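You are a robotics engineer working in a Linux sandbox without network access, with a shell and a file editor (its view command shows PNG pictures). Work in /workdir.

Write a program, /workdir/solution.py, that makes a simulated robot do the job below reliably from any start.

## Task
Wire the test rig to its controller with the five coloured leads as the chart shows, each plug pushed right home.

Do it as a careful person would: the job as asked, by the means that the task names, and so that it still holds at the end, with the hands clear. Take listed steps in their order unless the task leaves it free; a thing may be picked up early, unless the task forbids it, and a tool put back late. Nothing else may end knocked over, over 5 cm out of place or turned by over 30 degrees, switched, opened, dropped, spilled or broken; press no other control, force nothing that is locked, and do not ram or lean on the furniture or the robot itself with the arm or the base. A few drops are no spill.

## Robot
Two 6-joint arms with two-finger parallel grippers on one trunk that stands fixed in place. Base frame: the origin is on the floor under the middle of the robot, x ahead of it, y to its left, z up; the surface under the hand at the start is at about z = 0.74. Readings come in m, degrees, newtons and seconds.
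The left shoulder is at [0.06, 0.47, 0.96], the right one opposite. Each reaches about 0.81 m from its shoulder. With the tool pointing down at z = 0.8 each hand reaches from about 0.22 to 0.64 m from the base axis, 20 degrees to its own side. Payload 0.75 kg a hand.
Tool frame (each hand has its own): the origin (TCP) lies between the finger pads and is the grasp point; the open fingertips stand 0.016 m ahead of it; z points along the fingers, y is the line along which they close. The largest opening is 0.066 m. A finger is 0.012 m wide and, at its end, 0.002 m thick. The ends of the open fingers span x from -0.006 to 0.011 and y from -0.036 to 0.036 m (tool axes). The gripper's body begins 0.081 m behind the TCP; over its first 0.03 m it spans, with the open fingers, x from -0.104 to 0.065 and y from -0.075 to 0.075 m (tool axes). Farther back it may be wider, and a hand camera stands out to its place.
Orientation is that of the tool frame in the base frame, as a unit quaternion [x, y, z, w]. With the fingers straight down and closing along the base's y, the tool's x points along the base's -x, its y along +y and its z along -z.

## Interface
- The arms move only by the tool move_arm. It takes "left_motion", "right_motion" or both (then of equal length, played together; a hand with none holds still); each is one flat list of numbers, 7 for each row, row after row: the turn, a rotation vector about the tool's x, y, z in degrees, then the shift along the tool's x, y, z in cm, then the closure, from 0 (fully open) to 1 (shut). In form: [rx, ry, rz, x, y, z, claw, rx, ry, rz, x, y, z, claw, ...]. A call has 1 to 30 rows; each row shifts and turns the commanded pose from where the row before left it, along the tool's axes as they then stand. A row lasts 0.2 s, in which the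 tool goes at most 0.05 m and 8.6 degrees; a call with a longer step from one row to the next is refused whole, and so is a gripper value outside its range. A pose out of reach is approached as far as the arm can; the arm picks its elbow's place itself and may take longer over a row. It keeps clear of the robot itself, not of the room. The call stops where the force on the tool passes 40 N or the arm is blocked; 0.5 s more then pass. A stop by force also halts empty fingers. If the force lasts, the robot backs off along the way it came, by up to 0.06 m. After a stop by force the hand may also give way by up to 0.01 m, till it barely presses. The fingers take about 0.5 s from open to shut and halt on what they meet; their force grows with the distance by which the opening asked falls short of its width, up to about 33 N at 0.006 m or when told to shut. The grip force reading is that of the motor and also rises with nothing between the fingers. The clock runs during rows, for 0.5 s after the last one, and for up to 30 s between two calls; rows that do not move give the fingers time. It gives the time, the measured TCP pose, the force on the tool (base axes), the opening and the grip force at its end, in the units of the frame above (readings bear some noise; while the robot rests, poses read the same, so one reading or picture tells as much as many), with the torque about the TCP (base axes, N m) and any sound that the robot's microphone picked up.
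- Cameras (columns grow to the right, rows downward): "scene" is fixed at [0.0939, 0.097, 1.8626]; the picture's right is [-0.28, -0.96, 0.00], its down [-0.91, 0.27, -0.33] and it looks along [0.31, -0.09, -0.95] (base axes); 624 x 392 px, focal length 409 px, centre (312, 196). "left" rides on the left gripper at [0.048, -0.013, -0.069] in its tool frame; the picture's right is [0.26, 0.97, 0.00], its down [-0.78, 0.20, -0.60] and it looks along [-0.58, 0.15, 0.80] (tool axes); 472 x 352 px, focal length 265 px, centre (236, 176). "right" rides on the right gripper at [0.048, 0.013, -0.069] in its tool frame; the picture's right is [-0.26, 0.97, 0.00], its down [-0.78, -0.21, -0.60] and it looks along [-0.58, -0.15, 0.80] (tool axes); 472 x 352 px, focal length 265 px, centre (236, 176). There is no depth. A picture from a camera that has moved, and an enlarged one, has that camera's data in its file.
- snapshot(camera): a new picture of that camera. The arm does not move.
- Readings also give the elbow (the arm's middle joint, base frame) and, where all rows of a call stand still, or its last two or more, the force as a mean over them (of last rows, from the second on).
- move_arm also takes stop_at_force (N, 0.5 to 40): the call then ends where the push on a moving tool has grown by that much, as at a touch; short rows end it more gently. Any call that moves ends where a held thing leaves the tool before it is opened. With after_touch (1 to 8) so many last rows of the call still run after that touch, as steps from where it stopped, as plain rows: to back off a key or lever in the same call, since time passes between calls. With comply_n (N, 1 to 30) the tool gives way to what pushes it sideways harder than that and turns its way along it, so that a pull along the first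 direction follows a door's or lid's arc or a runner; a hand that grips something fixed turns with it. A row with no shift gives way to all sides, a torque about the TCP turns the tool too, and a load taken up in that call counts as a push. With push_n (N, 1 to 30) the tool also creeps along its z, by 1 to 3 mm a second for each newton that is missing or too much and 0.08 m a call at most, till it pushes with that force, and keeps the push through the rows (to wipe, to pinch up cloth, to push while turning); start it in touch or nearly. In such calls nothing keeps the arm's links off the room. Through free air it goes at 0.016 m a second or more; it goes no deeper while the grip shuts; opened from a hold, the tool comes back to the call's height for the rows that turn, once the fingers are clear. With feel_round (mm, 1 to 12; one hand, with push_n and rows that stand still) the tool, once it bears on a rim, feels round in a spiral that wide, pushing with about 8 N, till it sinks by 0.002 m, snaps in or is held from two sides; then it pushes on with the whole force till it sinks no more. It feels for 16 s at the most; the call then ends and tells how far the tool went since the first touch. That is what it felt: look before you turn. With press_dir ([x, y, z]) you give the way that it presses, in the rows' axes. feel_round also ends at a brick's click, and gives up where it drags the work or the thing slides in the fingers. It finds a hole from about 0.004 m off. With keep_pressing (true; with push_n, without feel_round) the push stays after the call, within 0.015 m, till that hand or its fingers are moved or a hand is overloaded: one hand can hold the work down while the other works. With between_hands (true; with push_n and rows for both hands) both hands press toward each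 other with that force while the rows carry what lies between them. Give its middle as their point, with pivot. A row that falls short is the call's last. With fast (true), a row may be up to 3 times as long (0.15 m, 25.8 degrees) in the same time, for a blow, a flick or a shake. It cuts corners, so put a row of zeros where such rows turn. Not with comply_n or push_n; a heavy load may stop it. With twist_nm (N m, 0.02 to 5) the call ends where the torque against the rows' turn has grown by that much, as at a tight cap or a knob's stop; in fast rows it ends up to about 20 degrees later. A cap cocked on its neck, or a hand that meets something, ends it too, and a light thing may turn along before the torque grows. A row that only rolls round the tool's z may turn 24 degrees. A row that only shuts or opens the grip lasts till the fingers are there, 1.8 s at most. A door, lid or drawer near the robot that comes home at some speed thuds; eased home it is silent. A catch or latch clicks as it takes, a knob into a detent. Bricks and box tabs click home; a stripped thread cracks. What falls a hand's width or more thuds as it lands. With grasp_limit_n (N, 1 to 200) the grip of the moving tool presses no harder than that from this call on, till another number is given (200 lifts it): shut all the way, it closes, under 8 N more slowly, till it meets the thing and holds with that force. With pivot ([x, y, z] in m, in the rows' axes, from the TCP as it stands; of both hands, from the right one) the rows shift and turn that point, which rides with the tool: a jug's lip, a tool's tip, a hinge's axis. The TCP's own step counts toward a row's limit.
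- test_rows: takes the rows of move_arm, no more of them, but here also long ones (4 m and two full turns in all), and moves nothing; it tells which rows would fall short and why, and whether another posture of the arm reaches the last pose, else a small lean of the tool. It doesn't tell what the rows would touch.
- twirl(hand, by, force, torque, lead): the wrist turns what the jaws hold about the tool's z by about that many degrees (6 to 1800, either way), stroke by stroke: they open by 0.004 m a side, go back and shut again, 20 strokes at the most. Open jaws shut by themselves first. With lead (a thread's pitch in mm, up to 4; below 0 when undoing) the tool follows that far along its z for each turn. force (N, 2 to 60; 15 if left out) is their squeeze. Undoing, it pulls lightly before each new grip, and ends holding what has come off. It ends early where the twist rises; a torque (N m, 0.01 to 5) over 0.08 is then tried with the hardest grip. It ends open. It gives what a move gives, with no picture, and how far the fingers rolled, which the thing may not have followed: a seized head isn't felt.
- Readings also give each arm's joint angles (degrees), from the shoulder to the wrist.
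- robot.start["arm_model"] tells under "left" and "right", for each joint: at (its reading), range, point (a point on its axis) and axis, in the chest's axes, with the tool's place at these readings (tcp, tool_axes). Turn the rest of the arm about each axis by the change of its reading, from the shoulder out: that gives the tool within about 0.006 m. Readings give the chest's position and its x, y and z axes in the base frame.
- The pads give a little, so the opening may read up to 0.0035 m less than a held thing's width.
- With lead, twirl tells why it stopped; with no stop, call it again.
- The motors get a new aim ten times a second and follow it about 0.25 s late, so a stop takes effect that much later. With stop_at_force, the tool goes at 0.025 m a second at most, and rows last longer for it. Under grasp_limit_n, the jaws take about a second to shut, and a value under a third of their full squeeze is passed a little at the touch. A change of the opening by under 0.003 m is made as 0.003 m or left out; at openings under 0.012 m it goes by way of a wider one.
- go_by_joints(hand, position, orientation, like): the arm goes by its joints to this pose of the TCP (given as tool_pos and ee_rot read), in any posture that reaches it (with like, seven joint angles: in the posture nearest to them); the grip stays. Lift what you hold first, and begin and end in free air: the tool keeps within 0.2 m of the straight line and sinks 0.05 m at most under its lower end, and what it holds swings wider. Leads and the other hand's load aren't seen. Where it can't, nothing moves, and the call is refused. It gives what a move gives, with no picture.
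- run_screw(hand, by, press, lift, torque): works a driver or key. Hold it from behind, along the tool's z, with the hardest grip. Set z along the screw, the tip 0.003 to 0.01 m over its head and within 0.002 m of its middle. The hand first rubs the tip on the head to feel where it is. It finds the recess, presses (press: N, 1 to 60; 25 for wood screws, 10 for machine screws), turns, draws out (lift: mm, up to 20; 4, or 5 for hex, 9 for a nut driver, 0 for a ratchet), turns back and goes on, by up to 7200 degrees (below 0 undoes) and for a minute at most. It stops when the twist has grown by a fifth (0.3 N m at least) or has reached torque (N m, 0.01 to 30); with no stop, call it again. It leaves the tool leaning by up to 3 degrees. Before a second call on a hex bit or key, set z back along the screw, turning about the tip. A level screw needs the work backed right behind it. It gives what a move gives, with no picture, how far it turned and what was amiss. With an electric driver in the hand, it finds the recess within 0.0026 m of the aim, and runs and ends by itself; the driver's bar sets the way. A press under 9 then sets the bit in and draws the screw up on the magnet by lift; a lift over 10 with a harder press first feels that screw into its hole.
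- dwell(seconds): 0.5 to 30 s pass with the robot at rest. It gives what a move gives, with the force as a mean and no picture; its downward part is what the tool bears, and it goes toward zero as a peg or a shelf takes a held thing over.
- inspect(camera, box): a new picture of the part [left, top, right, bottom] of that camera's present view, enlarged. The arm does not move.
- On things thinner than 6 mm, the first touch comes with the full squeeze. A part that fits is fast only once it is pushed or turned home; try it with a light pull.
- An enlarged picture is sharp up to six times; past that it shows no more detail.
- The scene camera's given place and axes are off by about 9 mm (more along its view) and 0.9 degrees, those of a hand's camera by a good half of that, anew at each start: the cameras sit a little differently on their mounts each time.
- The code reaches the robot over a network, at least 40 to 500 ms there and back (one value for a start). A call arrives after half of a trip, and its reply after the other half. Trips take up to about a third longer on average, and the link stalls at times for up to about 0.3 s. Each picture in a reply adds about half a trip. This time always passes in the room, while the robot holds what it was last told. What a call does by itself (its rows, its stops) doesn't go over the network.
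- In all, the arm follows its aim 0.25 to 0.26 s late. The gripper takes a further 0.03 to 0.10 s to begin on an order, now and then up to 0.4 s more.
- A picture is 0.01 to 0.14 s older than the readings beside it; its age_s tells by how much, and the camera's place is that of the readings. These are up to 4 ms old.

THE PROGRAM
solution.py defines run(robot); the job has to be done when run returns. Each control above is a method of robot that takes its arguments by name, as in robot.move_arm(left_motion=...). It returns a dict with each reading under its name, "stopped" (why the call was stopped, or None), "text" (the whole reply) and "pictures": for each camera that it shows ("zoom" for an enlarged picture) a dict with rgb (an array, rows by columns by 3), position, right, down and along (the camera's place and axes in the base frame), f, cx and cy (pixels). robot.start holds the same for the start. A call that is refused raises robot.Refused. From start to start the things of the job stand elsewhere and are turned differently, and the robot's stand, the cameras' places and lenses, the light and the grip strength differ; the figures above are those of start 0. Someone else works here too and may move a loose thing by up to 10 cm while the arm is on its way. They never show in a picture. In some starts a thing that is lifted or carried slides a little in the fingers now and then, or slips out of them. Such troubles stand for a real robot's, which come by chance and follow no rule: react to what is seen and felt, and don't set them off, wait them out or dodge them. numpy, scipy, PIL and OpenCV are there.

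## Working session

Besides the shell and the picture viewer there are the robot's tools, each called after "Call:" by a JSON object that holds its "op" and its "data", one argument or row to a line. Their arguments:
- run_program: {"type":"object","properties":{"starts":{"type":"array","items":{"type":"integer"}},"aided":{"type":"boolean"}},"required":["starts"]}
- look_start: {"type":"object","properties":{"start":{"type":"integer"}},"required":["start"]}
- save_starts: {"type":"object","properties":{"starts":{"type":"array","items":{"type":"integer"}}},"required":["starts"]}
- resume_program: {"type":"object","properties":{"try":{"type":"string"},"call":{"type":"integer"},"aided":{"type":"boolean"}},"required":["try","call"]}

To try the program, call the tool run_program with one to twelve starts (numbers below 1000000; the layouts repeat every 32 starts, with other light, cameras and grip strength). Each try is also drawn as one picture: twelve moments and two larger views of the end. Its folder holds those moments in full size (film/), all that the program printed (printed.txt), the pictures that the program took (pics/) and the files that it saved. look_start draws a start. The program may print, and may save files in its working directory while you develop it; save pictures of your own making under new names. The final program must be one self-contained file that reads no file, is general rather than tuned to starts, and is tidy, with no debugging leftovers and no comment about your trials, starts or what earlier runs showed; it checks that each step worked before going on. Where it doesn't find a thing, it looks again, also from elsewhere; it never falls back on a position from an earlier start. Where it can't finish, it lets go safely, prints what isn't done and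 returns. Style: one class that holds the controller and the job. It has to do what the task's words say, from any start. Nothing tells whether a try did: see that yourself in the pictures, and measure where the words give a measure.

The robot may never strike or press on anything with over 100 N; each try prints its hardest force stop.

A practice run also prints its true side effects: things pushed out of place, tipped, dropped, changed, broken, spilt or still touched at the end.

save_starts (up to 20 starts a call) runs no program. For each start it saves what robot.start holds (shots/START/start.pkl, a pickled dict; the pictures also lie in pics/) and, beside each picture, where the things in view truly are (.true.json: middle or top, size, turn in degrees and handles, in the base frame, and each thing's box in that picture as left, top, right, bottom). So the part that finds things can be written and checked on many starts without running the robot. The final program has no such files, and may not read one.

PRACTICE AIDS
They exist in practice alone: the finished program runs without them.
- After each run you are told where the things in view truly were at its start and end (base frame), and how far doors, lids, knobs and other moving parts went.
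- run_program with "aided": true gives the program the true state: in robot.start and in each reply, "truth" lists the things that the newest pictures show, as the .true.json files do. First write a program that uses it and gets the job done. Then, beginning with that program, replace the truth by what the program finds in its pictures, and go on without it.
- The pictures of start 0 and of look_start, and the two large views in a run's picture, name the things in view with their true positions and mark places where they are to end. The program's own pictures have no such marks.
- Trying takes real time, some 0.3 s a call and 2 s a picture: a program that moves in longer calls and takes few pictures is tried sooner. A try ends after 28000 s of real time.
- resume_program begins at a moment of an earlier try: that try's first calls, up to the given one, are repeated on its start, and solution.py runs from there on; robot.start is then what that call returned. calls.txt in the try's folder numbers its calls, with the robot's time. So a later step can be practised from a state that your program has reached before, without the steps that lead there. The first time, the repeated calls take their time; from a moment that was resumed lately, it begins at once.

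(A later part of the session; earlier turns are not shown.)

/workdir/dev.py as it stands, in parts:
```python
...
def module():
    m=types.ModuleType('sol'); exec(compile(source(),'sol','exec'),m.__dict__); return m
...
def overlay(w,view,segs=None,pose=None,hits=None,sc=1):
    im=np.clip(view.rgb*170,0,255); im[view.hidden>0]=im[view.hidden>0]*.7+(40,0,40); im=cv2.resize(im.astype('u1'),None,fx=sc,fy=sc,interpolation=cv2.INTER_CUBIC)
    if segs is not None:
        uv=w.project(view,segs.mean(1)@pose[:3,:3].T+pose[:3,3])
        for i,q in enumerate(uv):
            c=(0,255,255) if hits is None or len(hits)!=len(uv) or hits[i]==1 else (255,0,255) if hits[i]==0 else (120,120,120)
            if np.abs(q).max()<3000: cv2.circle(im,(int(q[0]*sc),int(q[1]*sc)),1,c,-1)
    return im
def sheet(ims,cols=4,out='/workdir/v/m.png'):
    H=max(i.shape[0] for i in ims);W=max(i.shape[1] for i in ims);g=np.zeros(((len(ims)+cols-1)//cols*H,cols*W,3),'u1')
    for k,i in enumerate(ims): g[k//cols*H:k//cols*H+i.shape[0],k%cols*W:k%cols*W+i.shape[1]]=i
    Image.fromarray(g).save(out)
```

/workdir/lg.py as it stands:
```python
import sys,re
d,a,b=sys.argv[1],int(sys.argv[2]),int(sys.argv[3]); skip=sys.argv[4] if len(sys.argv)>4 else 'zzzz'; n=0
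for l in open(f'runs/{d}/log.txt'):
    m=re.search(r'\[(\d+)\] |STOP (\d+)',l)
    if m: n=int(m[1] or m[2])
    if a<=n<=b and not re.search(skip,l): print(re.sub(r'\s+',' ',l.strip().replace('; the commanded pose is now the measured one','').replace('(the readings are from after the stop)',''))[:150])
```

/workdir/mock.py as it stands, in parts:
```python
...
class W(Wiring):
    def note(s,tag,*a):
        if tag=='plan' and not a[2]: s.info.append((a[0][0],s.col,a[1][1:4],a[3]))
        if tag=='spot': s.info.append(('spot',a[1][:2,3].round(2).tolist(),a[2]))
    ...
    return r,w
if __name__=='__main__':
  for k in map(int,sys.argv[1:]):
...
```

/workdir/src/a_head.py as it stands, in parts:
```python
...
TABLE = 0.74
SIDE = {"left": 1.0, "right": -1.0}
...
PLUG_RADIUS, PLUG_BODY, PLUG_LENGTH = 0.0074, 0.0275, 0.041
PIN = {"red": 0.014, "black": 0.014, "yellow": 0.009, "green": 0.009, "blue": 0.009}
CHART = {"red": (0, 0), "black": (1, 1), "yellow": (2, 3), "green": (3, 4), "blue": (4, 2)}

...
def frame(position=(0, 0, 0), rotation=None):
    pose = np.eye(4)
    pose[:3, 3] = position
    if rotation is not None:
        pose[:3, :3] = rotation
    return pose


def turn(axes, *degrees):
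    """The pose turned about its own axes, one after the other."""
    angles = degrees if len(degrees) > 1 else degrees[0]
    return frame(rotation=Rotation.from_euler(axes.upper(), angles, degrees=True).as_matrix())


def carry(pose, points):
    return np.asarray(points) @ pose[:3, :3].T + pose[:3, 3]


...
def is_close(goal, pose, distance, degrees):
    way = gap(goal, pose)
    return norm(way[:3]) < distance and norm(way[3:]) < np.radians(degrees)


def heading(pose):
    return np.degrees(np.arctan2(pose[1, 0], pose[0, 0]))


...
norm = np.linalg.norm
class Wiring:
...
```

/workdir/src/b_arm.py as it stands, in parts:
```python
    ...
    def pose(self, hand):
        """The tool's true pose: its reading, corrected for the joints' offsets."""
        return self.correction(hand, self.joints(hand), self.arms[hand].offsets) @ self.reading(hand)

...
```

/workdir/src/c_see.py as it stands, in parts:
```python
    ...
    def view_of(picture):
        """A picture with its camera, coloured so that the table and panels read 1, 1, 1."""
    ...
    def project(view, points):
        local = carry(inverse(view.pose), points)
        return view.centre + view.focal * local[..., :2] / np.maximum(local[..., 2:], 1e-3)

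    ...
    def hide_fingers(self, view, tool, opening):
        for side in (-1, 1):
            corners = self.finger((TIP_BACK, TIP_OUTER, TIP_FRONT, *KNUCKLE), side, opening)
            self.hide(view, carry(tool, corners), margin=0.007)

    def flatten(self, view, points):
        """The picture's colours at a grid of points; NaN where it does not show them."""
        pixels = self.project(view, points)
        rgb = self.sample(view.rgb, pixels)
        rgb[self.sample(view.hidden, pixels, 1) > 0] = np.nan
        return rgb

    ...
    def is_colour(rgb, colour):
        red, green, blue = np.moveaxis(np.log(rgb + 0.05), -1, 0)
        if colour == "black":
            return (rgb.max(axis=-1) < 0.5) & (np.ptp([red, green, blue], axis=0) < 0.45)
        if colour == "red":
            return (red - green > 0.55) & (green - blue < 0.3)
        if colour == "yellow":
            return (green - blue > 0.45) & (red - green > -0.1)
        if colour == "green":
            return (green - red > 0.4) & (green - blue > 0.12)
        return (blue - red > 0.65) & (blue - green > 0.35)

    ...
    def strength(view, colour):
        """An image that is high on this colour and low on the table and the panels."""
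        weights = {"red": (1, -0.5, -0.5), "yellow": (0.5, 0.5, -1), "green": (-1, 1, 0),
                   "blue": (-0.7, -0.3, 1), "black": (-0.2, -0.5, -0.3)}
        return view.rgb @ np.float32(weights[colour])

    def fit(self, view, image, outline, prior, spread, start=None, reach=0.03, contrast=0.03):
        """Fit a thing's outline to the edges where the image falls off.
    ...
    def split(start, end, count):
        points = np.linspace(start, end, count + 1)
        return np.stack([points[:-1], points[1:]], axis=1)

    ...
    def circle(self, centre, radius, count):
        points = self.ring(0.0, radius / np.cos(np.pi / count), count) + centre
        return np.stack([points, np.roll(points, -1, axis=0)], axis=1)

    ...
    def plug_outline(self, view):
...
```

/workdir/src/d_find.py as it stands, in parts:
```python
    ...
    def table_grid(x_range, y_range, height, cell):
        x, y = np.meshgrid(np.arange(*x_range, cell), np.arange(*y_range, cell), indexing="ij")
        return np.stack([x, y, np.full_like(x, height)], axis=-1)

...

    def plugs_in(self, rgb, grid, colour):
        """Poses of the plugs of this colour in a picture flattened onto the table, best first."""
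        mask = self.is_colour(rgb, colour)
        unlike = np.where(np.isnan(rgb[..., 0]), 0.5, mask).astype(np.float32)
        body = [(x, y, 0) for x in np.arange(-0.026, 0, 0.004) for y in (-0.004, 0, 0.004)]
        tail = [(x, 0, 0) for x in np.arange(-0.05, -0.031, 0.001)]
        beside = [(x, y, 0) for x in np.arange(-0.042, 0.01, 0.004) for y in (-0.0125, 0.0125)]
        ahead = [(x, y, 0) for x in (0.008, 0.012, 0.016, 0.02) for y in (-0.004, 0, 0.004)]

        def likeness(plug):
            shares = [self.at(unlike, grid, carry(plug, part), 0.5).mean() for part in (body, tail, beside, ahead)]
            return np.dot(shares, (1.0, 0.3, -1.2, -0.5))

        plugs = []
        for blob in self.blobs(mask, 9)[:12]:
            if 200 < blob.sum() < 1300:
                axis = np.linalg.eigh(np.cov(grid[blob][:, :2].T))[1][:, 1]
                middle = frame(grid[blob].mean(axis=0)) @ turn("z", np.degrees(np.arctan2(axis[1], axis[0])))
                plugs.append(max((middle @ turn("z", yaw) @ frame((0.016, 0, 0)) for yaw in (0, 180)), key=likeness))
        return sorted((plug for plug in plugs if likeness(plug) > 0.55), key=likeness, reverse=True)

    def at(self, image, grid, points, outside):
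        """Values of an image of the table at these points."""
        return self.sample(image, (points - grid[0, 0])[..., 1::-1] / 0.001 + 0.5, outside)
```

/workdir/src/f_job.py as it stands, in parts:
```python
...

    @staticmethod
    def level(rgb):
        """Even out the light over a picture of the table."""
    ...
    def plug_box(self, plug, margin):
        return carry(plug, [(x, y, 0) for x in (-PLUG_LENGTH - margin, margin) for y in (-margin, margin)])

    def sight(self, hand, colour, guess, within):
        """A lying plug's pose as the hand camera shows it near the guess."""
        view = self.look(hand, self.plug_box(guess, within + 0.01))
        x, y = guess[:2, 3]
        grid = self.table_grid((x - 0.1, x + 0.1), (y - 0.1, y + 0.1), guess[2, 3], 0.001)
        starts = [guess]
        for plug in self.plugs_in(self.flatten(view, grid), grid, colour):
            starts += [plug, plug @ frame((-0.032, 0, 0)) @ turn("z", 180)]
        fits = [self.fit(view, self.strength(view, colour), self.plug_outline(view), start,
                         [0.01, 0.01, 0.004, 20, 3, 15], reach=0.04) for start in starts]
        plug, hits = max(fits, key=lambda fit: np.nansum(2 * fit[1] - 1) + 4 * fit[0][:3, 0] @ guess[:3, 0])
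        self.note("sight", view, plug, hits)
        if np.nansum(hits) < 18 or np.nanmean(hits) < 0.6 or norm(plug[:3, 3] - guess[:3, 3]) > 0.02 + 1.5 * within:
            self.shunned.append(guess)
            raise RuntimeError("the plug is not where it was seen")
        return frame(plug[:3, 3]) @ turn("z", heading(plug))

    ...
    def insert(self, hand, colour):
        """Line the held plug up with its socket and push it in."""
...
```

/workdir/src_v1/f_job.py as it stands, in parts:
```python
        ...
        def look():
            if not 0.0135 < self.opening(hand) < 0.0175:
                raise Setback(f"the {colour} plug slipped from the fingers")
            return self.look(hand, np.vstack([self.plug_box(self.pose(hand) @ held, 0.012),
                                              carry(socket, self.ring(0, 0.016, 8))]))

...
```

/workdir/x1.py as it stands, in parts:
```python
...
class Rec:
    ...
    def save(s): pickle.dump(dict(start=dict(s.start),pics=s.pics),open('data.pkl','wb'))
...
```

View /workdir/v/m2.png

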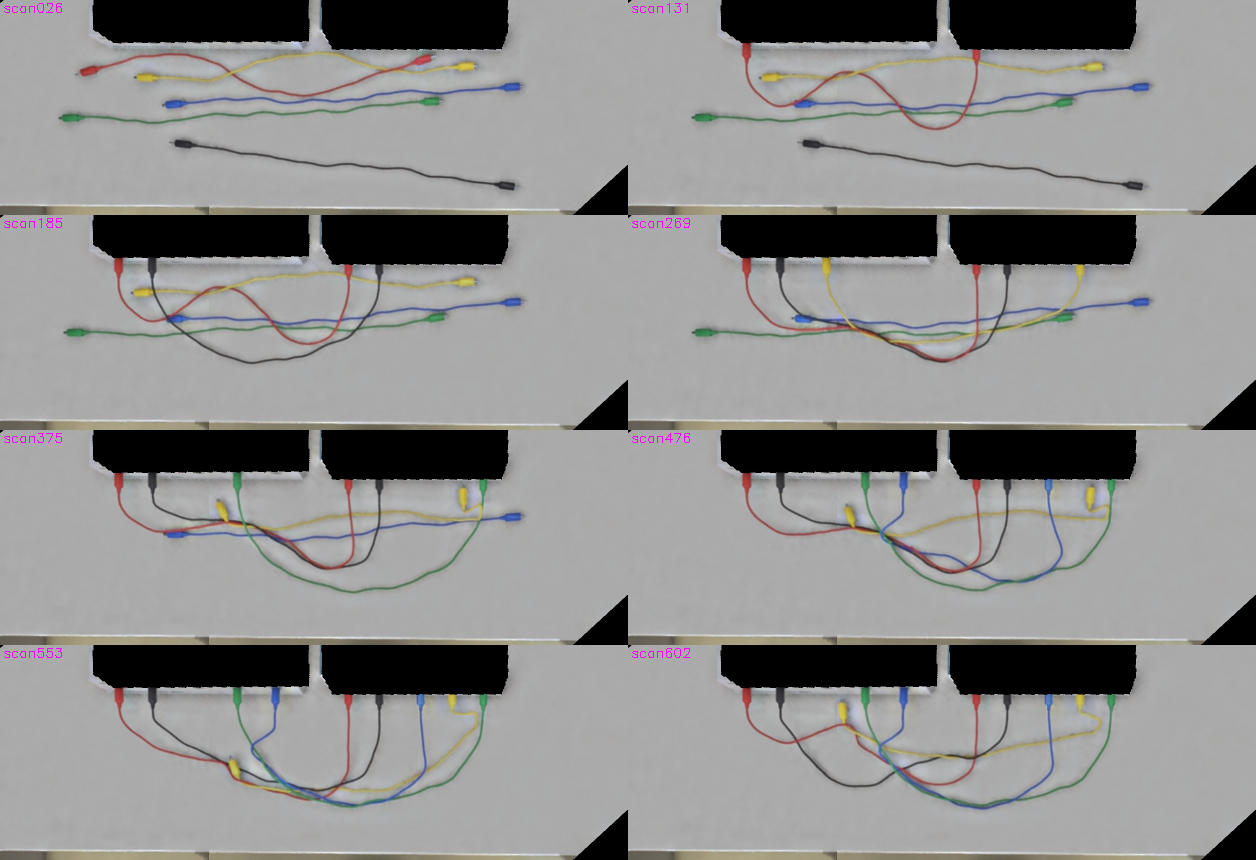

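```bash
cd /workdir; python3 lg.py 021_start9 315 340 'socket \[|held' | cut -c1-125; echo; python3 lg.py 021_start9 505 530 'socket \[' | cut -c1-125; echo;  python3 lg.py 021_start9 576 598 'socket \[' | cut -c1-125
```

```text
[315] settle [ 0.7 -4. -6.5] [-0.2 0.1 -0.1] -> [0.4 0. 0.5] [-0.3 -0.1 -0.1] 1 calls F [0.6, 3.0, 3.5]
[316] gripped right 0.0147
[317] insert left green
[318] settle [15.4 -2.6 -1.4] [-1.1 -0.3 -0.6] -> [1. 0.2 1. ] [-0. -0.1 0.1] 1 calls F [-13.8, 9.4, 4.7]
[319] inhand [-12.4 0.4 19. ] 25.5 -0.0 0.008
[322] press 2 [-9.1 3.9 0.7] [-12.6, 9.5, 2.8]
[323] press 6 [-7.8 4.3 -1.8] [-29.6, 14.4, 8.2]
STOP 324 stopped in row 3 (left hand): the force on the tool passed its limit at 40 N 
[326] settle [-21.3 -0.7 4. ] [ 0. -0.4 0.2] -> [-1. -1.1 -1. ] [-0.4 0.2 0.4] 1 calls F [14.2, -10.3, -6.4]
[327] inhand [-12.5 0.4 18. ] 22.9 -0.0 0.0038
[330] press 2 [-12. -1.4 -0.9] [-12.8, 8.6, 3.6]
[331] press 6 [-5.7 -0.6 -0.3] [-20.9, 10.5, 3.9]
[332] press 9 [-4.2 -0.9 -0.4] [-25.9, 11.2, 2.7]
[333] press 12 [-3.1 -1.2 -0.6] [-31.4, 11.5, 2.9]
[334] press 14 [ 0.4 -1.2 -0.7] [-25.0, 5.5, 1.5]
STOP 335 stopped in row 1 (left hand): the force on the tool passed its limit at 40 N 
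[339] sight [552.2 176.2 790. ] ypr [ 0.2 1.3 -4.2] hits 53 0
[339] seat left green 1.1
[339] insert right green

[508] settle [ 2.3 0.2 -5.4] [ 0.2 -0.1 0. ] -> [0.4 0.3 1.2] [ 0. 0. -0.] 3 calls F [11.1, 7.4, -7.8]
[509] gripped right 0.0147
[510] insert left yellow
[511] settle [11.9 1.4 2.8] [ 0.4 -0.3 0.2] -> [0.7 0.1 0.5] [ 0. -0.2 -0.2] 1 calls F [-11.4, 6.3, 3.5]
[512] held [518.7 253.8 796.3] ypr [ 2.9 -10. 0.1] hits 27 13
[512] inhand [-19.7 0.4 13.7] 14.9 -0.0 0.0076
[515] press 2 [-11.9 -0.2 0. ] [-13.4, 6.1, 4.1]
[516] press 6 [-7.7 -0.6 -2. ] [-21.8, 7.6, 3.1]
[517] press 9 [-7.3 -0.6 -2.4] [-24.2, 6.4, 3.4]
[518] press 12 [-6.6 -0.9 -2.7] [-24.7, 3.5, -1.0]
[519] press 14 [-6.4 -1.2 -3. ] [-33.6, 7.7, 1.1]
[520] press 16 [-6.1 -1.3 -3.1] [-37.0, 9.1, 0.4]
[521] press 18 [-5.8 -1.4 -3. ] [-34.3, 5.2, -0.4]
STOP 522 stopped in row 2 (left hand): the force on the tool passed its limit at 40 N 
[524] settle [-19.9 0.1 5.3] [-0.1 -0.4 0.2] -> [-0.3 -0.7 -1.5] [ 0. -0. 0.3] 1 calls F [12.1, -8.0, -6.1]
[525] held [512.5 252.4 791.9] ypr [ -2.2 -16.4 0.8] hits 34 9
[525] inhand [-19.3 -0.1 12.3] 7.6 -0.0 0.0078
left hand, yellow lead: the plug has slid too far in the fingers
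[525] insert right yellow
[527] settle [ 8.1 0.5 -0.6] [ 0.3 -0. 0.1] -> [0.1 2. 0.1] [-0.1 -0.2 -0. ] 2 calls F [-10.1, -6.3, 3.3]
[528] held [ 502.7 -235.7 790.4] ypr [-0.8 1.3 0.5] hits 34 0
[528] inhand [-15.6 0. 19.4] 26.2 0.0 0.0139

[578] settle [ 2.1 1. -6.3] [ 0. -0.2 0.3] -> [-1.7 0.9 -1.8] [ 0.3 0.5 -0.2] 3 calls F [-0.7, -3.5, 14.6]
[579] gripped left 0.0147
[580] insert left yellow
[581] settle [14.9 -2.1 7.6] [-0.3 -1.4 -0.3] -> [0.6 0.5 1.3] [-0.1 0. 0.1] 1 calls F [-10.4, 6.1, 2.7]
[582] held [521.3 252.1 794.8] ypr [ 4.3 -10.4 -1.5] hits 29 16
[582] inhand [-19.6 1.9 18. ] 15.2 -0.0 0.0083
[585] press 2 [-11.6 -0.6 0. ] [-12.7, 5.9, 2.4]
[586] press 6 [-6.6 -1.7 -0.5] [-20.0, 8.7, 3.3]
[587] press 9 [-5.5 -1.8 -2.2] [-23.8, 8.5, 2.2]
[588] press 12 [-4.8 -1.6 -3.2] [-29.6, 9.1, 0.1]
[589] press 14 [-1.8 -2.6 -1.9] [-26.0, 6.7, -0.6]
[590] pressed 14 [ 4.2 -2.8 1.9] [-25.2, 5.6, -0.6]
[595] sight [549.7 251.8 789.9] ypr [ 0.4 -0.2 -4.8] hits 3 50
[597] sight [547.8 252.6 789.8] ypr [ 0.2 -0.1 -5.7] hits 3 49
[597] seat left yellow None
left hand, yellow lead: the socket is empty
```

```bash
cd /workdir; cat > k13.py <<'E'
import dev,glob,numpy as np,cv2,sys
from PIL import Image
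M=dev.module(); w=M.Wiring.__new__(M.Wiring)
def load(f):
    im=np.array(Image.open(f)).astype('f4')[::-1,::-1]/170; im[im.max(-1)<.04]=np.nan
    return np.ascontiguousarray(im),w.table_grid((0,im.shape[0]/1000-1e-6),(0,im.shape[1]/1000-1e-6),0,.001)
if __name__=='__main__':
    rgb,g=load('runs/021_start2/scan269.jpg'); H,W=rgb.shape[:2]
    np.set_printoptions(linewidth=200,precision=2)
    for y in (W-2*177*550//550*1-0,):
        pass
    im=np.array(Image.open('runs/021_start2/scan269.jpg')); a=im[320:400,280:400]; b=im[330:410,900:1020]
    print((im[335:365:1,322]/170).mean(1).round(2)); print((im[352:382:1,962]/170).mean(1).round(2))
    m=w.is_colour(im.astype('f4')/170,'black')
    Image.fromarray(cv2.resize(np.vstack([np.hstack([a,b]),np.repeat(np.hstack([m[320:400,280:400],m[330:410,900:1020]])[...,None],3,2).astype('u1')*255]),None,fx=3,fy=3)).save('v/m.png')
E
python3 k13.py
```

```text
[0.96 0.95 0.91 0.89 0.88 0.89 0.88 0.72 0.51 0.35 0.3  0.32 0.33 0.34 0.35 0.34 0.36 0.36 0.33 0.3  0.28 0.38 0.64 0.89 0.99 0.98 0.99 1.01 1.   1.01]
[0.98 0.98 0.95 0.93 0.9  0.89 0.85 0.71 0.49 0.35 0.32 0.37 0.44 0.52 0.55 0.56 0.58 0.52 0.37 0.25 0.23 0.36 0.64 0.85 0.93 0.92 0.9  0.88 0.87 0.86]
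```

View /workdir/v/m.png

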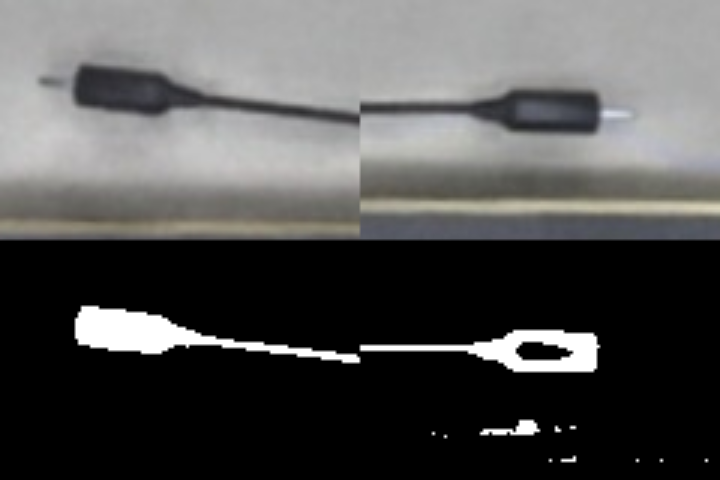

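```bash
cd /workdir; mkdir -p src_v2; cp src/*.py src_v2/; python3 - <<'E'
d=open('src/d_find.py').read()
i=d.index('    def plugs_in('); j=d.index('    def at(')
d=d[:i]+'''    def plugs_in(self, rgb, grid, colour):
        """Poses of the plugs of this colour in a picture flattened onto the table, best first."""
        unsure = np.isnan(rgb[..., 0]) | self.shows_others(rgb, colour, "black")
        image = cv2.blur(np.where(unsure, 0.25, self.is_colour(rgb, colour)).astype(np.float32), (3, 3))[::2, ::2]
        cells = np.moveaxis(np.mgrid[-19:20, -19:20, :1], 0, -1)[:, :, 0] * 2.0
        yaws, scores = np.arange(0, 360, 7.5), []
        for yaw in yaws:
            x, y, _ = np.moveaxis(carry(turn("z", -yaw), cells), -1, 0)
            kernel = 0
            for (back, front), (inner, outer), weight in PLUG_PATTERN:
                part = np.clip(np.minimum(x - back, front - x) / 2 + 0.5, 0, 1)
                part *= np.clip(np.minimum(np.abs(y) - inner, outer - np.abs(y)) / 2 + 0.5, 0, 1)
                kernel = kernel + weight * part / part.sum()
            scores.append(cv2.filter2D(image, -1, kernel.astype(np.float32)))
        best, plugs = np.max(scores, axis=0), []
        while best.max() > 0.6 and len(plugs) < 5:
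            row, column = np.unravel_index(best.argmax(), best.shape)
            yaw = yaws[np.argmax([score[row, column] for score in scores])]
            plugs.append(frame(grid[2 * row, 2 * column]) @ turn("z", yaw) @ frame((0.015, 0, 0)))
            self.note("score", best.max())
            cv2.circle(best, (int(column), int(row)), 14, 0, -1)
        return plugs

    def shows_others(self, rgb, *colours):
        return np.any([self.is_colour(rgb, other) for other in PIN if other not in colours], axis=0)

'''+d[j:]
open('src/d_find.py','w').write(d)
a=open('src/a_head.py').read()
a=a.replace('''CHART = {''','''# What a lying plug looks like from above: ranges in mm along and across it from its body's middle,
# and how much its colour there speaks for it.  They are the body, the cord, and the table around them.
PLUG_PATTERN = (((-14, 14), (-9, 6.5), 1.0), ((-36, -17), (-9, 2), 0.3), ((-22, 22), (10.5, 15), -1.2),
                ((-36, -24), (5.5, 10), -0.4), ((20, 34), (-9, 6), -0.6))
CHART = {''')
open('src/a_head.py','w').write(a)
c=open('src/c_see.py').read()
c=c.replace("(rgb.max(axis=-1) < 0.5)","(rgb.max(axis=-1) < 0.55)")
open('src/c_see.py','w').write(c)
E
cat > k14.py <<'E'
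from k13 import *
import types,time
old=types.ModuleType('o'); exec(''.join(open(f).read() for f in sorted(glob.glob('src_v2/*.py'))),old.__dict__); wo=old.Wiring.__new__(old.Wiring)
S=[]; w.note=lambda t,v:S.append(round(float(v),2)); crops=[]; good=[]
files=[f for r in sorted(glob.glob('runs/021_*')+glob.glob('runs/014_*')) for f in sorted(glob.glob(r+'/scan*.jpg'))[:14:(1 if '021' in r else 2)]]
t0=time.time()
for f in files:
    rgb,g=load(f)
    for c in M.PIN:
        S.clear(); new=w.plugs_in(rgb,g,c); o=wo.plugs_in(rgb,g,c)
        def crop(p,txt):
            x,y=(p[:2,3]*1000).astype(int); im=np.clip(np.nan_to_num(rgb)*170,0,255).astype('u1').copy()
            q=M.carry(p,(-.045,0,0))*1000; cv2.line(im,(y,x),(int(q[1]),int(q[0])),(255,0,255),1); cv2.circle(im,(y,x),2,(255,0,255),-1)
            im=np.pad(im,((60,60),(60,60),(0,0)))[x:x+120,y:y+120].copy(); cv2.putText(im,txt,(2,12),0,.4,(255,255,0),1); crops.append(im)
        for p,s in zip(new,S):
            if any(M.is_close(p,q,.008,20) for q in o): good.append(s)
            else: crop(p,f'N {c[:3]} {s}')
        for q in o:
            if not any(M.is_close(p,q,.008,20) for p in new): crop(q,f'O {c[:3]}')
print(len(files),len(good),np.percentile(good,[0,2,10,50]),len(crops),time.time()-t0); dev.sheet(crops[:72],12)
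E
python3 k14.py
```

```text
Traceback (most recent call last):
  File "/workdir/k14.py", line 17, in <module>
    else: crop(p,f'N {c[:3]} {s}')
          ~~~~^^^^^^^^^^^^^^^^^^^^
  File "/workdir/k14.py", line 14, in crop
    im=np.pad(im,((60,60),(60,60),(0,0)))[x:x+120,y:y+120].copy(); cv2.putText(im,txt,(2,12),0,.4,(255,255,0),1); crops.append(im)
                                                                   ~~~~~~~~~~~^^^^^^^^^^^^^^^^^^^^^^^^^^^^^^^^^^
cv2.error: OpenCV(4.12.0) :-1: error: (-5:Bad argument) in function 'putText'
> Overload resolution failed:
>  - Layout of the output array img is incompatible with cv::Mat
>  - Expected Ptr<cv::UMat> for argument 'img'
```

View /workdir/v/m.png

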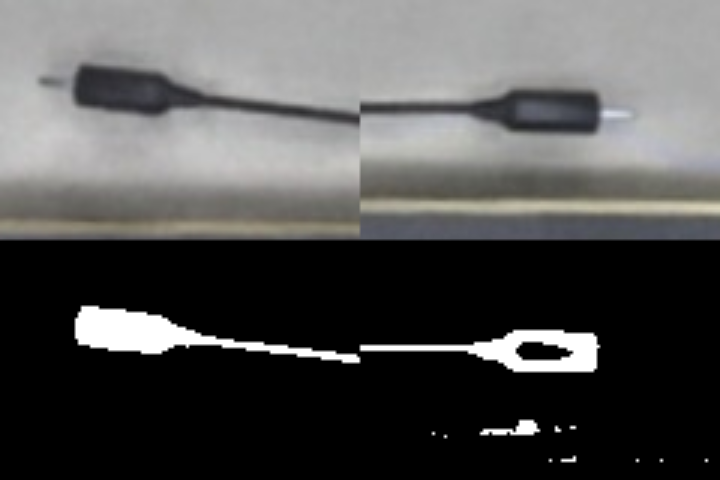

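```bash
cd /workdir; sed -i 's/kernel.astype(np.float32)))/kernel.astype(np.float32), borderType=cv2.BORDER_REPLICATE))/' src/d_find.py; sed -i 's/x,y=(p\[:2,3\]\*1000).astype(int);/x,y=np.clip(p[:2,3]*1000,0,np.array(rgb.shape[:2])-1).astype(int).tolist();/' k14.py; python3 k14.py
```

```text
77 505 [0.6  0.68 0.73 1.13] 465 84.5373125076294
```

View /workdir/v/m.png

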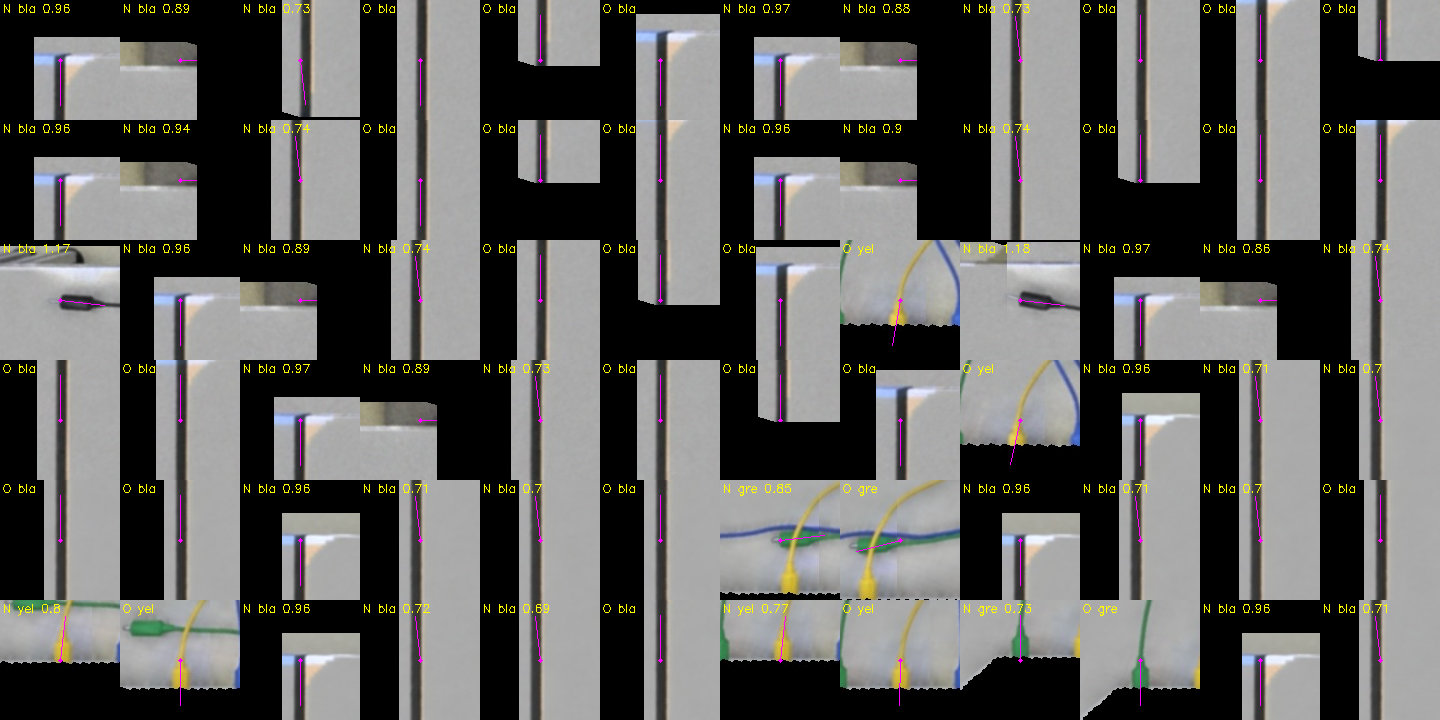

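```bash
cd /workdir; python3 - <<'E'
s=open('k14.py').read()
s=s.replace("+glob.glob('runs/014_*')","").replace("[:14:","[:20:")
s=s.replace("        def crop(p,txt):\n","        def crop(p,txt):\n            key=(f[:16],c,txt[0],round(p[0,3]/.02),round(p[1,3]/.02))\n            if key in seen or (p[0,3]>.3 and abs(p[0,0])>.9): return\n            seen.add(key)\n").replace("good=[]","good=[]; seen=set()")
open('k14.py','w').write(s)
E
python3 k14.py
```

```text
55 344 [0.6   0.67  0.72  1.115] 46 55.018099546432495
```

View /workdir/v/m.png

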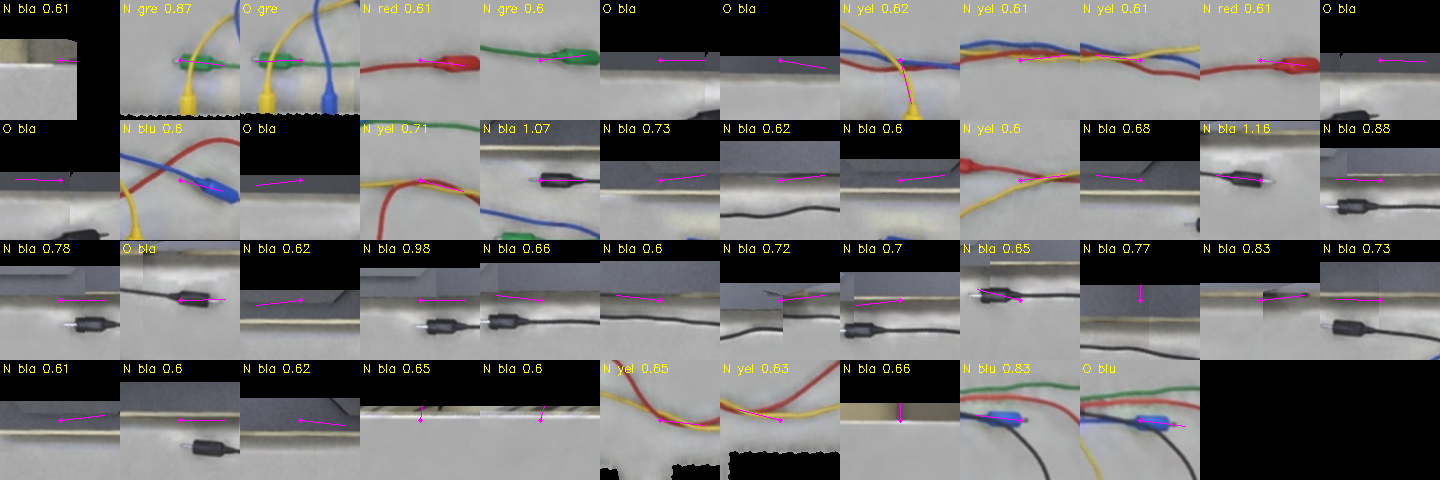

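```bash
cd /workdir; sed -i 's/while best.max() > 0.6 and/while best.max() > 0.72 and/; /self.note("score"/d' src/d_find.py; cat > views.py <<'E'
import dev,glob,re,json,pickle,numpy as np,cv2
from PIL import Image
M=dev.module(); globals().update({k:v for k,v in vars(M).items() if not k.startswith('__')})
def wiring(run):
    w=M.Wiring.__new__(M.Wiring); vars(w).update(pickle.load(open(sorted(glob.glob(f'runs/{run}/w*.pkl'))[0],'rb'))); w.note=lambda *a:None; w.LOG=pickle.load(open(f'runs/{run}/moves.pkl','rb')); w.run_=run; return w
def view(w,n,opening=None):
    p=json.load(open(f'runs/{w.run_}/pics/{n:03d}_zoom.json')); p['rgb']=np.array(Image.open(f'runs/{w.run_}/pics/{n:03d}_zoom.png').convert('RGB'))
    e=[x for x in w.LOG if x[1]<n][-2:]; e=min(e,key=lambda x:norm(x[3][:3,3]-p['position'])); h=e[0]
    if norm(e[3][:3,3]-p['position'])>.1: e=min([[x for x in w.LOG if x[1]<n and x[0]==h][-1] for h in SIDE],key=lambda x:norm(x[3][:3,3]-p['position'])); h=e[0]
    w.state={h+'_tool_pos':e[3][:3,3],h+'_ee_rot':Rotation.from_matrix(e[3][:3,:3]).as_quat(),h+'_joint angles':np.degrees(np.insert(e[4],2,0)),h+'_opening':opening}
    v=w.view_of(p); v.pose=w.pose(h)@w.arms[h].mount; w.hide_fingers(v,w.pose(h),opening); return h,v
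def sights(run):
    L=open(f'runs/{run}/log.txt').read().split('\n'); col=None; out=[]; second=False
    for i,l in enumerate(L):
        if l.startswith('=='): col=l.split()[3]
        m=re.match(r' \[(\d+)\] sight \[(.*?)\] ypr \[(.*?)\] hits (\d+) (\d+)',l)
        if m and float(m[2].split()[2])<785: out.append((run,int(m[1]),col,np.array(m[2].split(),float)/1000,float(m[3].split()[0]),int(m[4]),int(m[5]),' plan ' in L[i-1]))
    return out
E
cat > k15.py <<'E'
from views import *
import sys,time
rng=np.random.default_rng(0); ims=[]; stat=[]
for run in sorted(r[5:] for r in glob.glob('runs/021_*')):
    w=wiring(run); S=sights(run)
    if run=='021_start2': S=[s for s in S if s[1]<400 or 540<s[1]<660]
    for (_,n,col,p,yaw,hit,miss,second) in S:
        if p[0]<.19 or (len(sys.argv)>1 and col!='black' and miss<6): continue
        h,v=view(w,n,.036 if second else .05); w.look=lambda *a:v; got=[]
        w.note=lambda tag,*a:got.append(a)
        z=TABLE+PLUG_RADIUS; eye=v.pose[:3,3]; q=eye+(p-eye)*(z-eye[2])/(p[2]-eye[2])
        g=frame(q+np.r_[rng.normal(0,.002 if second else .006,2),0])@turn('z',yaw+rng.normal(0,3)); t0=time.time()
        try: w.sight(h,col,g,.006 if second else .04); ok=True
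        except RuntimeError: ok=False
        _,pl,hits=got[-1]; stat.append((col,pl[2,3]*1000,np.nanmean(hits),norm(pl[:3,3]-p)*1000,ok,time.time()-t0))
        if not ok or abs(pl[2,3]-z)>.003 or np.nanmean(hits)<.72 or norm(pl[:3,3]-p)>.003:
            im=dev.overlay(w,v,w.plug_outline(v)(pl),pl,hits); c=w.project(v,carry(pl,(-.018,0,0))).astype(int); r=110 if second else 75
            im=cv2.resize(np.pad(im,((r,r),(r,r),(0,0)))[max(c[1],0):max(c[1],0)+2*r,max(c[0],0):max(c[0],0)+2*r],(170,170)).copy()
            cv2.putText(im,f'{run[9:]}:{n} z{pl[2,3]*1000:.0f} {int(np.nansum(hits))}/{int(np.sum(hits==0))} {"" if ok else "X"}',(2,12),0,.4,(255,255,0),1); ims.append(im)
for c in PIN:
    a=np.array([s[1:] for s in stat if s[0]==c],float)
    if len(a): print(c,len(a),'z',np.percentile(a[:,0],[0,10,50,90,100]).round(1),'hit',np.percentile(a[:,1],[0,10,50]).round(2),'moved',np.percentile(a[:,2],[50,90]).round(1),'fail',int(len(a)-a[:,3].sum()),'t',a[:,4].mean().round(2))
print(len(ims)); dev.sheet(ims[:32],8)
E
python3 - <<'E'
f=open('/workdir/src/f_job.py').read()
i=f.index('    def sight('); j=f.index('    @staticmethod\n    def unrolled')
f=f[:i]+'''    def hide_others(self, view, colour):
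        """Mark the other leads as things that may cover a plug of this colour."""
        view.hidden |= cv2.erode(self.shows_others(view.rgb, colour).astype(np.uint8), np.ones((7, 7), np.uint8))

    def sight(self, hand, colour, guess, within):
        """A lying plug's pose as the hand camera shows it near the guess."""
        view = self.look(hand, self.plug_box(guess, within + 0.01))
        x, y, z = guess[:3, 3]
        grid = self.table_grid((x - 0.1, x + 0.1), (y - 0.1, y + 0.1), z, 0.001)
        starts = [guess] + [plug @ half_turn for plug in self.plugs_in(self.flatten(view, grid), grid, colour)[:2]
                            for half_turn in (np.eye(4), frame((-0.032, 0, 0)) @ turn("z", 180))]
        self.hide_others(view, colour)
        image, outline = self.strength(view, colour), self.plug_outline(view)

        def merit(fit):
            return np.nansum(2 * fit[1] - 1) + 4 * fit[0][:3, 0] @ guess[:3, 0]

        # The height is held at first, lest the plug and its shadow pass for a nearer plug.
        plug, _ = max((self.fit(view, image, outline, start, [0.01, 0.01, 0.0001, 20, 1, 15], reach=0.04)
                       for start in starts), key=merit)
        plug, hits = max((self.fit(view, image, outline, plug, [0.003, 0.003, 0.0015, 20, 3, 5], plug @ frame((0, aside, 0)),
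                                   reach=0.012) for aside in (0, -0.002, 0.002, -0.004, 0.004)), key=merit)
        self.note("sight", view, plug, hits)
        if np.nansum(hits) < 14 or np.nanmean(hits) < 0.55 or norm(plug[:3, 3] - guess[:3, 3]) > 0.02 + 1.5 * within:
            self.shunned.append(guess)
            raise RuntimeError("the plug is not where it was seen")
        height = np.clip(plug[2, 3], TABLE + PLUG_RADIUS - 0.003, TABLE + PLUG_RADIUS + 0.006)
        return frame((*plug[:2, 3], height)) @ turn("z", heading(plug))

'''+f[j:]
open('/workdir/src/f_job.py','w').write(f)
E
python3 k15.py
```

```text
/workdir/k15.py:15: RuntimeWarning: Mean of empty slice
  _,pl,hits=got[-1]; stat.append((col,pl[2,3]*1000,np.nanmean(hits),norm(pl[:3,3]-p)*1000,ok,time.time()-t0))
Traceback (most recent call last):
  File "/workdir/k15.py", line 18, in <module>
    im=cv2.resize(np.pad(im,((r,r),(r,r),(0,0)))[max(c[1],0):max(c[1],0)+2*r,max(c[0],0):max(c[0],0)+2*r],(170,170)).copy()
       ~~~~~~~~~~^^^^^^^^^^^^^^^^^^^^^^^^^^^^^^^^^^^^^^^^^^^^^^^^^^^^^^^^^^^^^^^^^^^^^^^^^^^^^^^^^^^^^^^^^^^^^^^^^^^
cv2.error: OpenCV(4.12.0) /io/opencv/modules/imgproc/src/resize.cpp:4208: error: (-215:Assertion failed) !ssize.empty() in function 'resize'
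```

View /workdir/v/m.png

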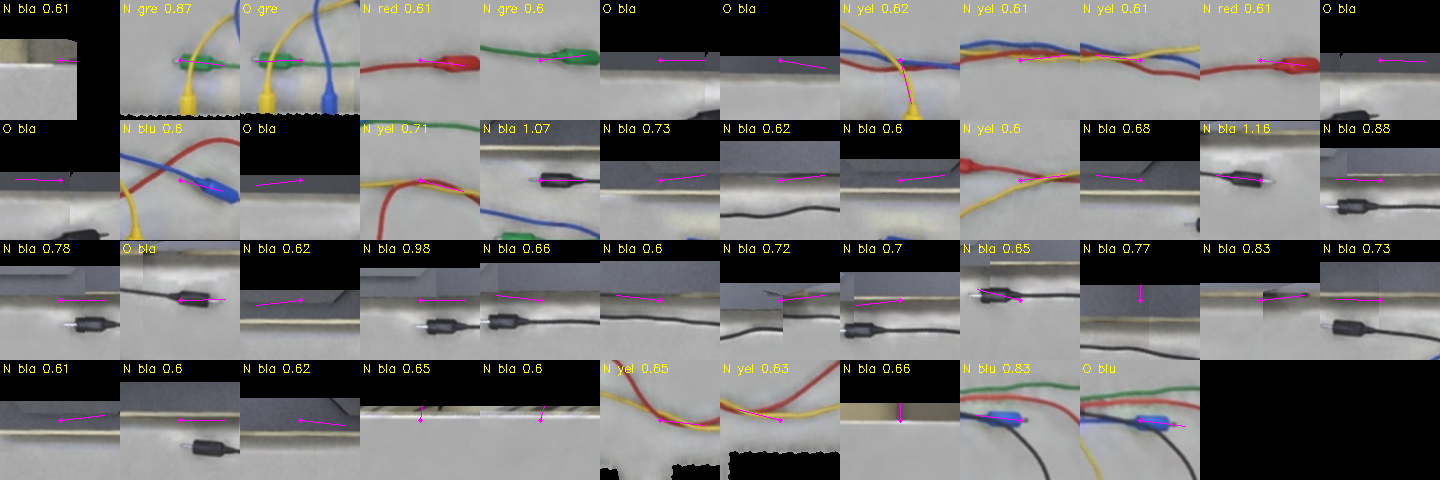

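```bash
cd /workdir; cat > k16.py <<'E'
from views import *
w=wiring('021_start0')
for s in sights('021_start0')[:6]:
    h,v=view(w,s[1],.05); p=json.load(open(f'runs/021_start0/pics/{s[1]:03d}_zoom.json')); print(s[1:],h,v.pose[:3,3].round(3),p['position'],w.project(v,s[3]).round())
E
python3 k16.py; ls runs/021_start0/pics | sed -n '20,40p' | tr '\n' ' '; grep -n inspect runs/021_start0/calls.txt | head -8 | tr '\n' ' '
```

```text
(27, 'blue', array([0.493 , 0.2632, 0.7465]), 83.0, 38, 0, False) right [ 0.155 -0.187  1.104] [0.0939, 0.097, 1.8626] [1242.  117.]
(29, 'blue', array([0.4926, 0.2611, 0.7475]), 83.1, 62, 0, True) right [ 0.155 -0.187  1.104] [0.0939, 0.097, 1.8626] [1681.  -44.]
019_left.png 022_left.json 022_left.png 024_left.json 024_left.png 027_zoom.json 027_zoom.png 028_zoom.json 028_zoom.png 029_zoom.json 029_zoom.png 033_zoom.json 033_zoom.png 035_zoom.json 035_zoom.png 046_zoom.json 046_zoom.png 048_zoom.json 048_zoom.png 059_zoom.json 059_zoom.png 22:22 35.5 s inspect 23:23 35.8 s inspect 24:24 36.1 s inspect 27:27 42.8 s inspect 29:29 44.8 s inspect 38:38 56.4 s inspect 40:40 58.0 s inspect 49:49 69.3 s inspect Traceback (most recent call last):
  File "/workdir/k16.py", line 4, in <module>
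    h,v=view(w,s[1],.05); p=json.load(open(f'runs/021_start0/pics/{s[1]:03d}_zoom.json')); print(s[1:],h,v.pose[:3,3].round(3),p['position'],w.project(v,s[3]).round())
        ~~~~^^^^^^^^^^^^
  File "/workdir/views.py", line 7, in view
    p=json.load(open(f'runs/{w.run_}/pics/{n:03d}_zoom.json')); p['rgb']=np.array(Image.open(f'runs/{w.run_}/pics/{n:03d}_zoom.png').convert('RGB'))
                ~~~~^^^^^^^^^^^^^^^^^^^^^^^^^^^^^^^^^^^^^^^^^
FileNotFoundError: [Errno 2] No such file or directory: 'runs/021_start0/pics/038_zoom.json'
```

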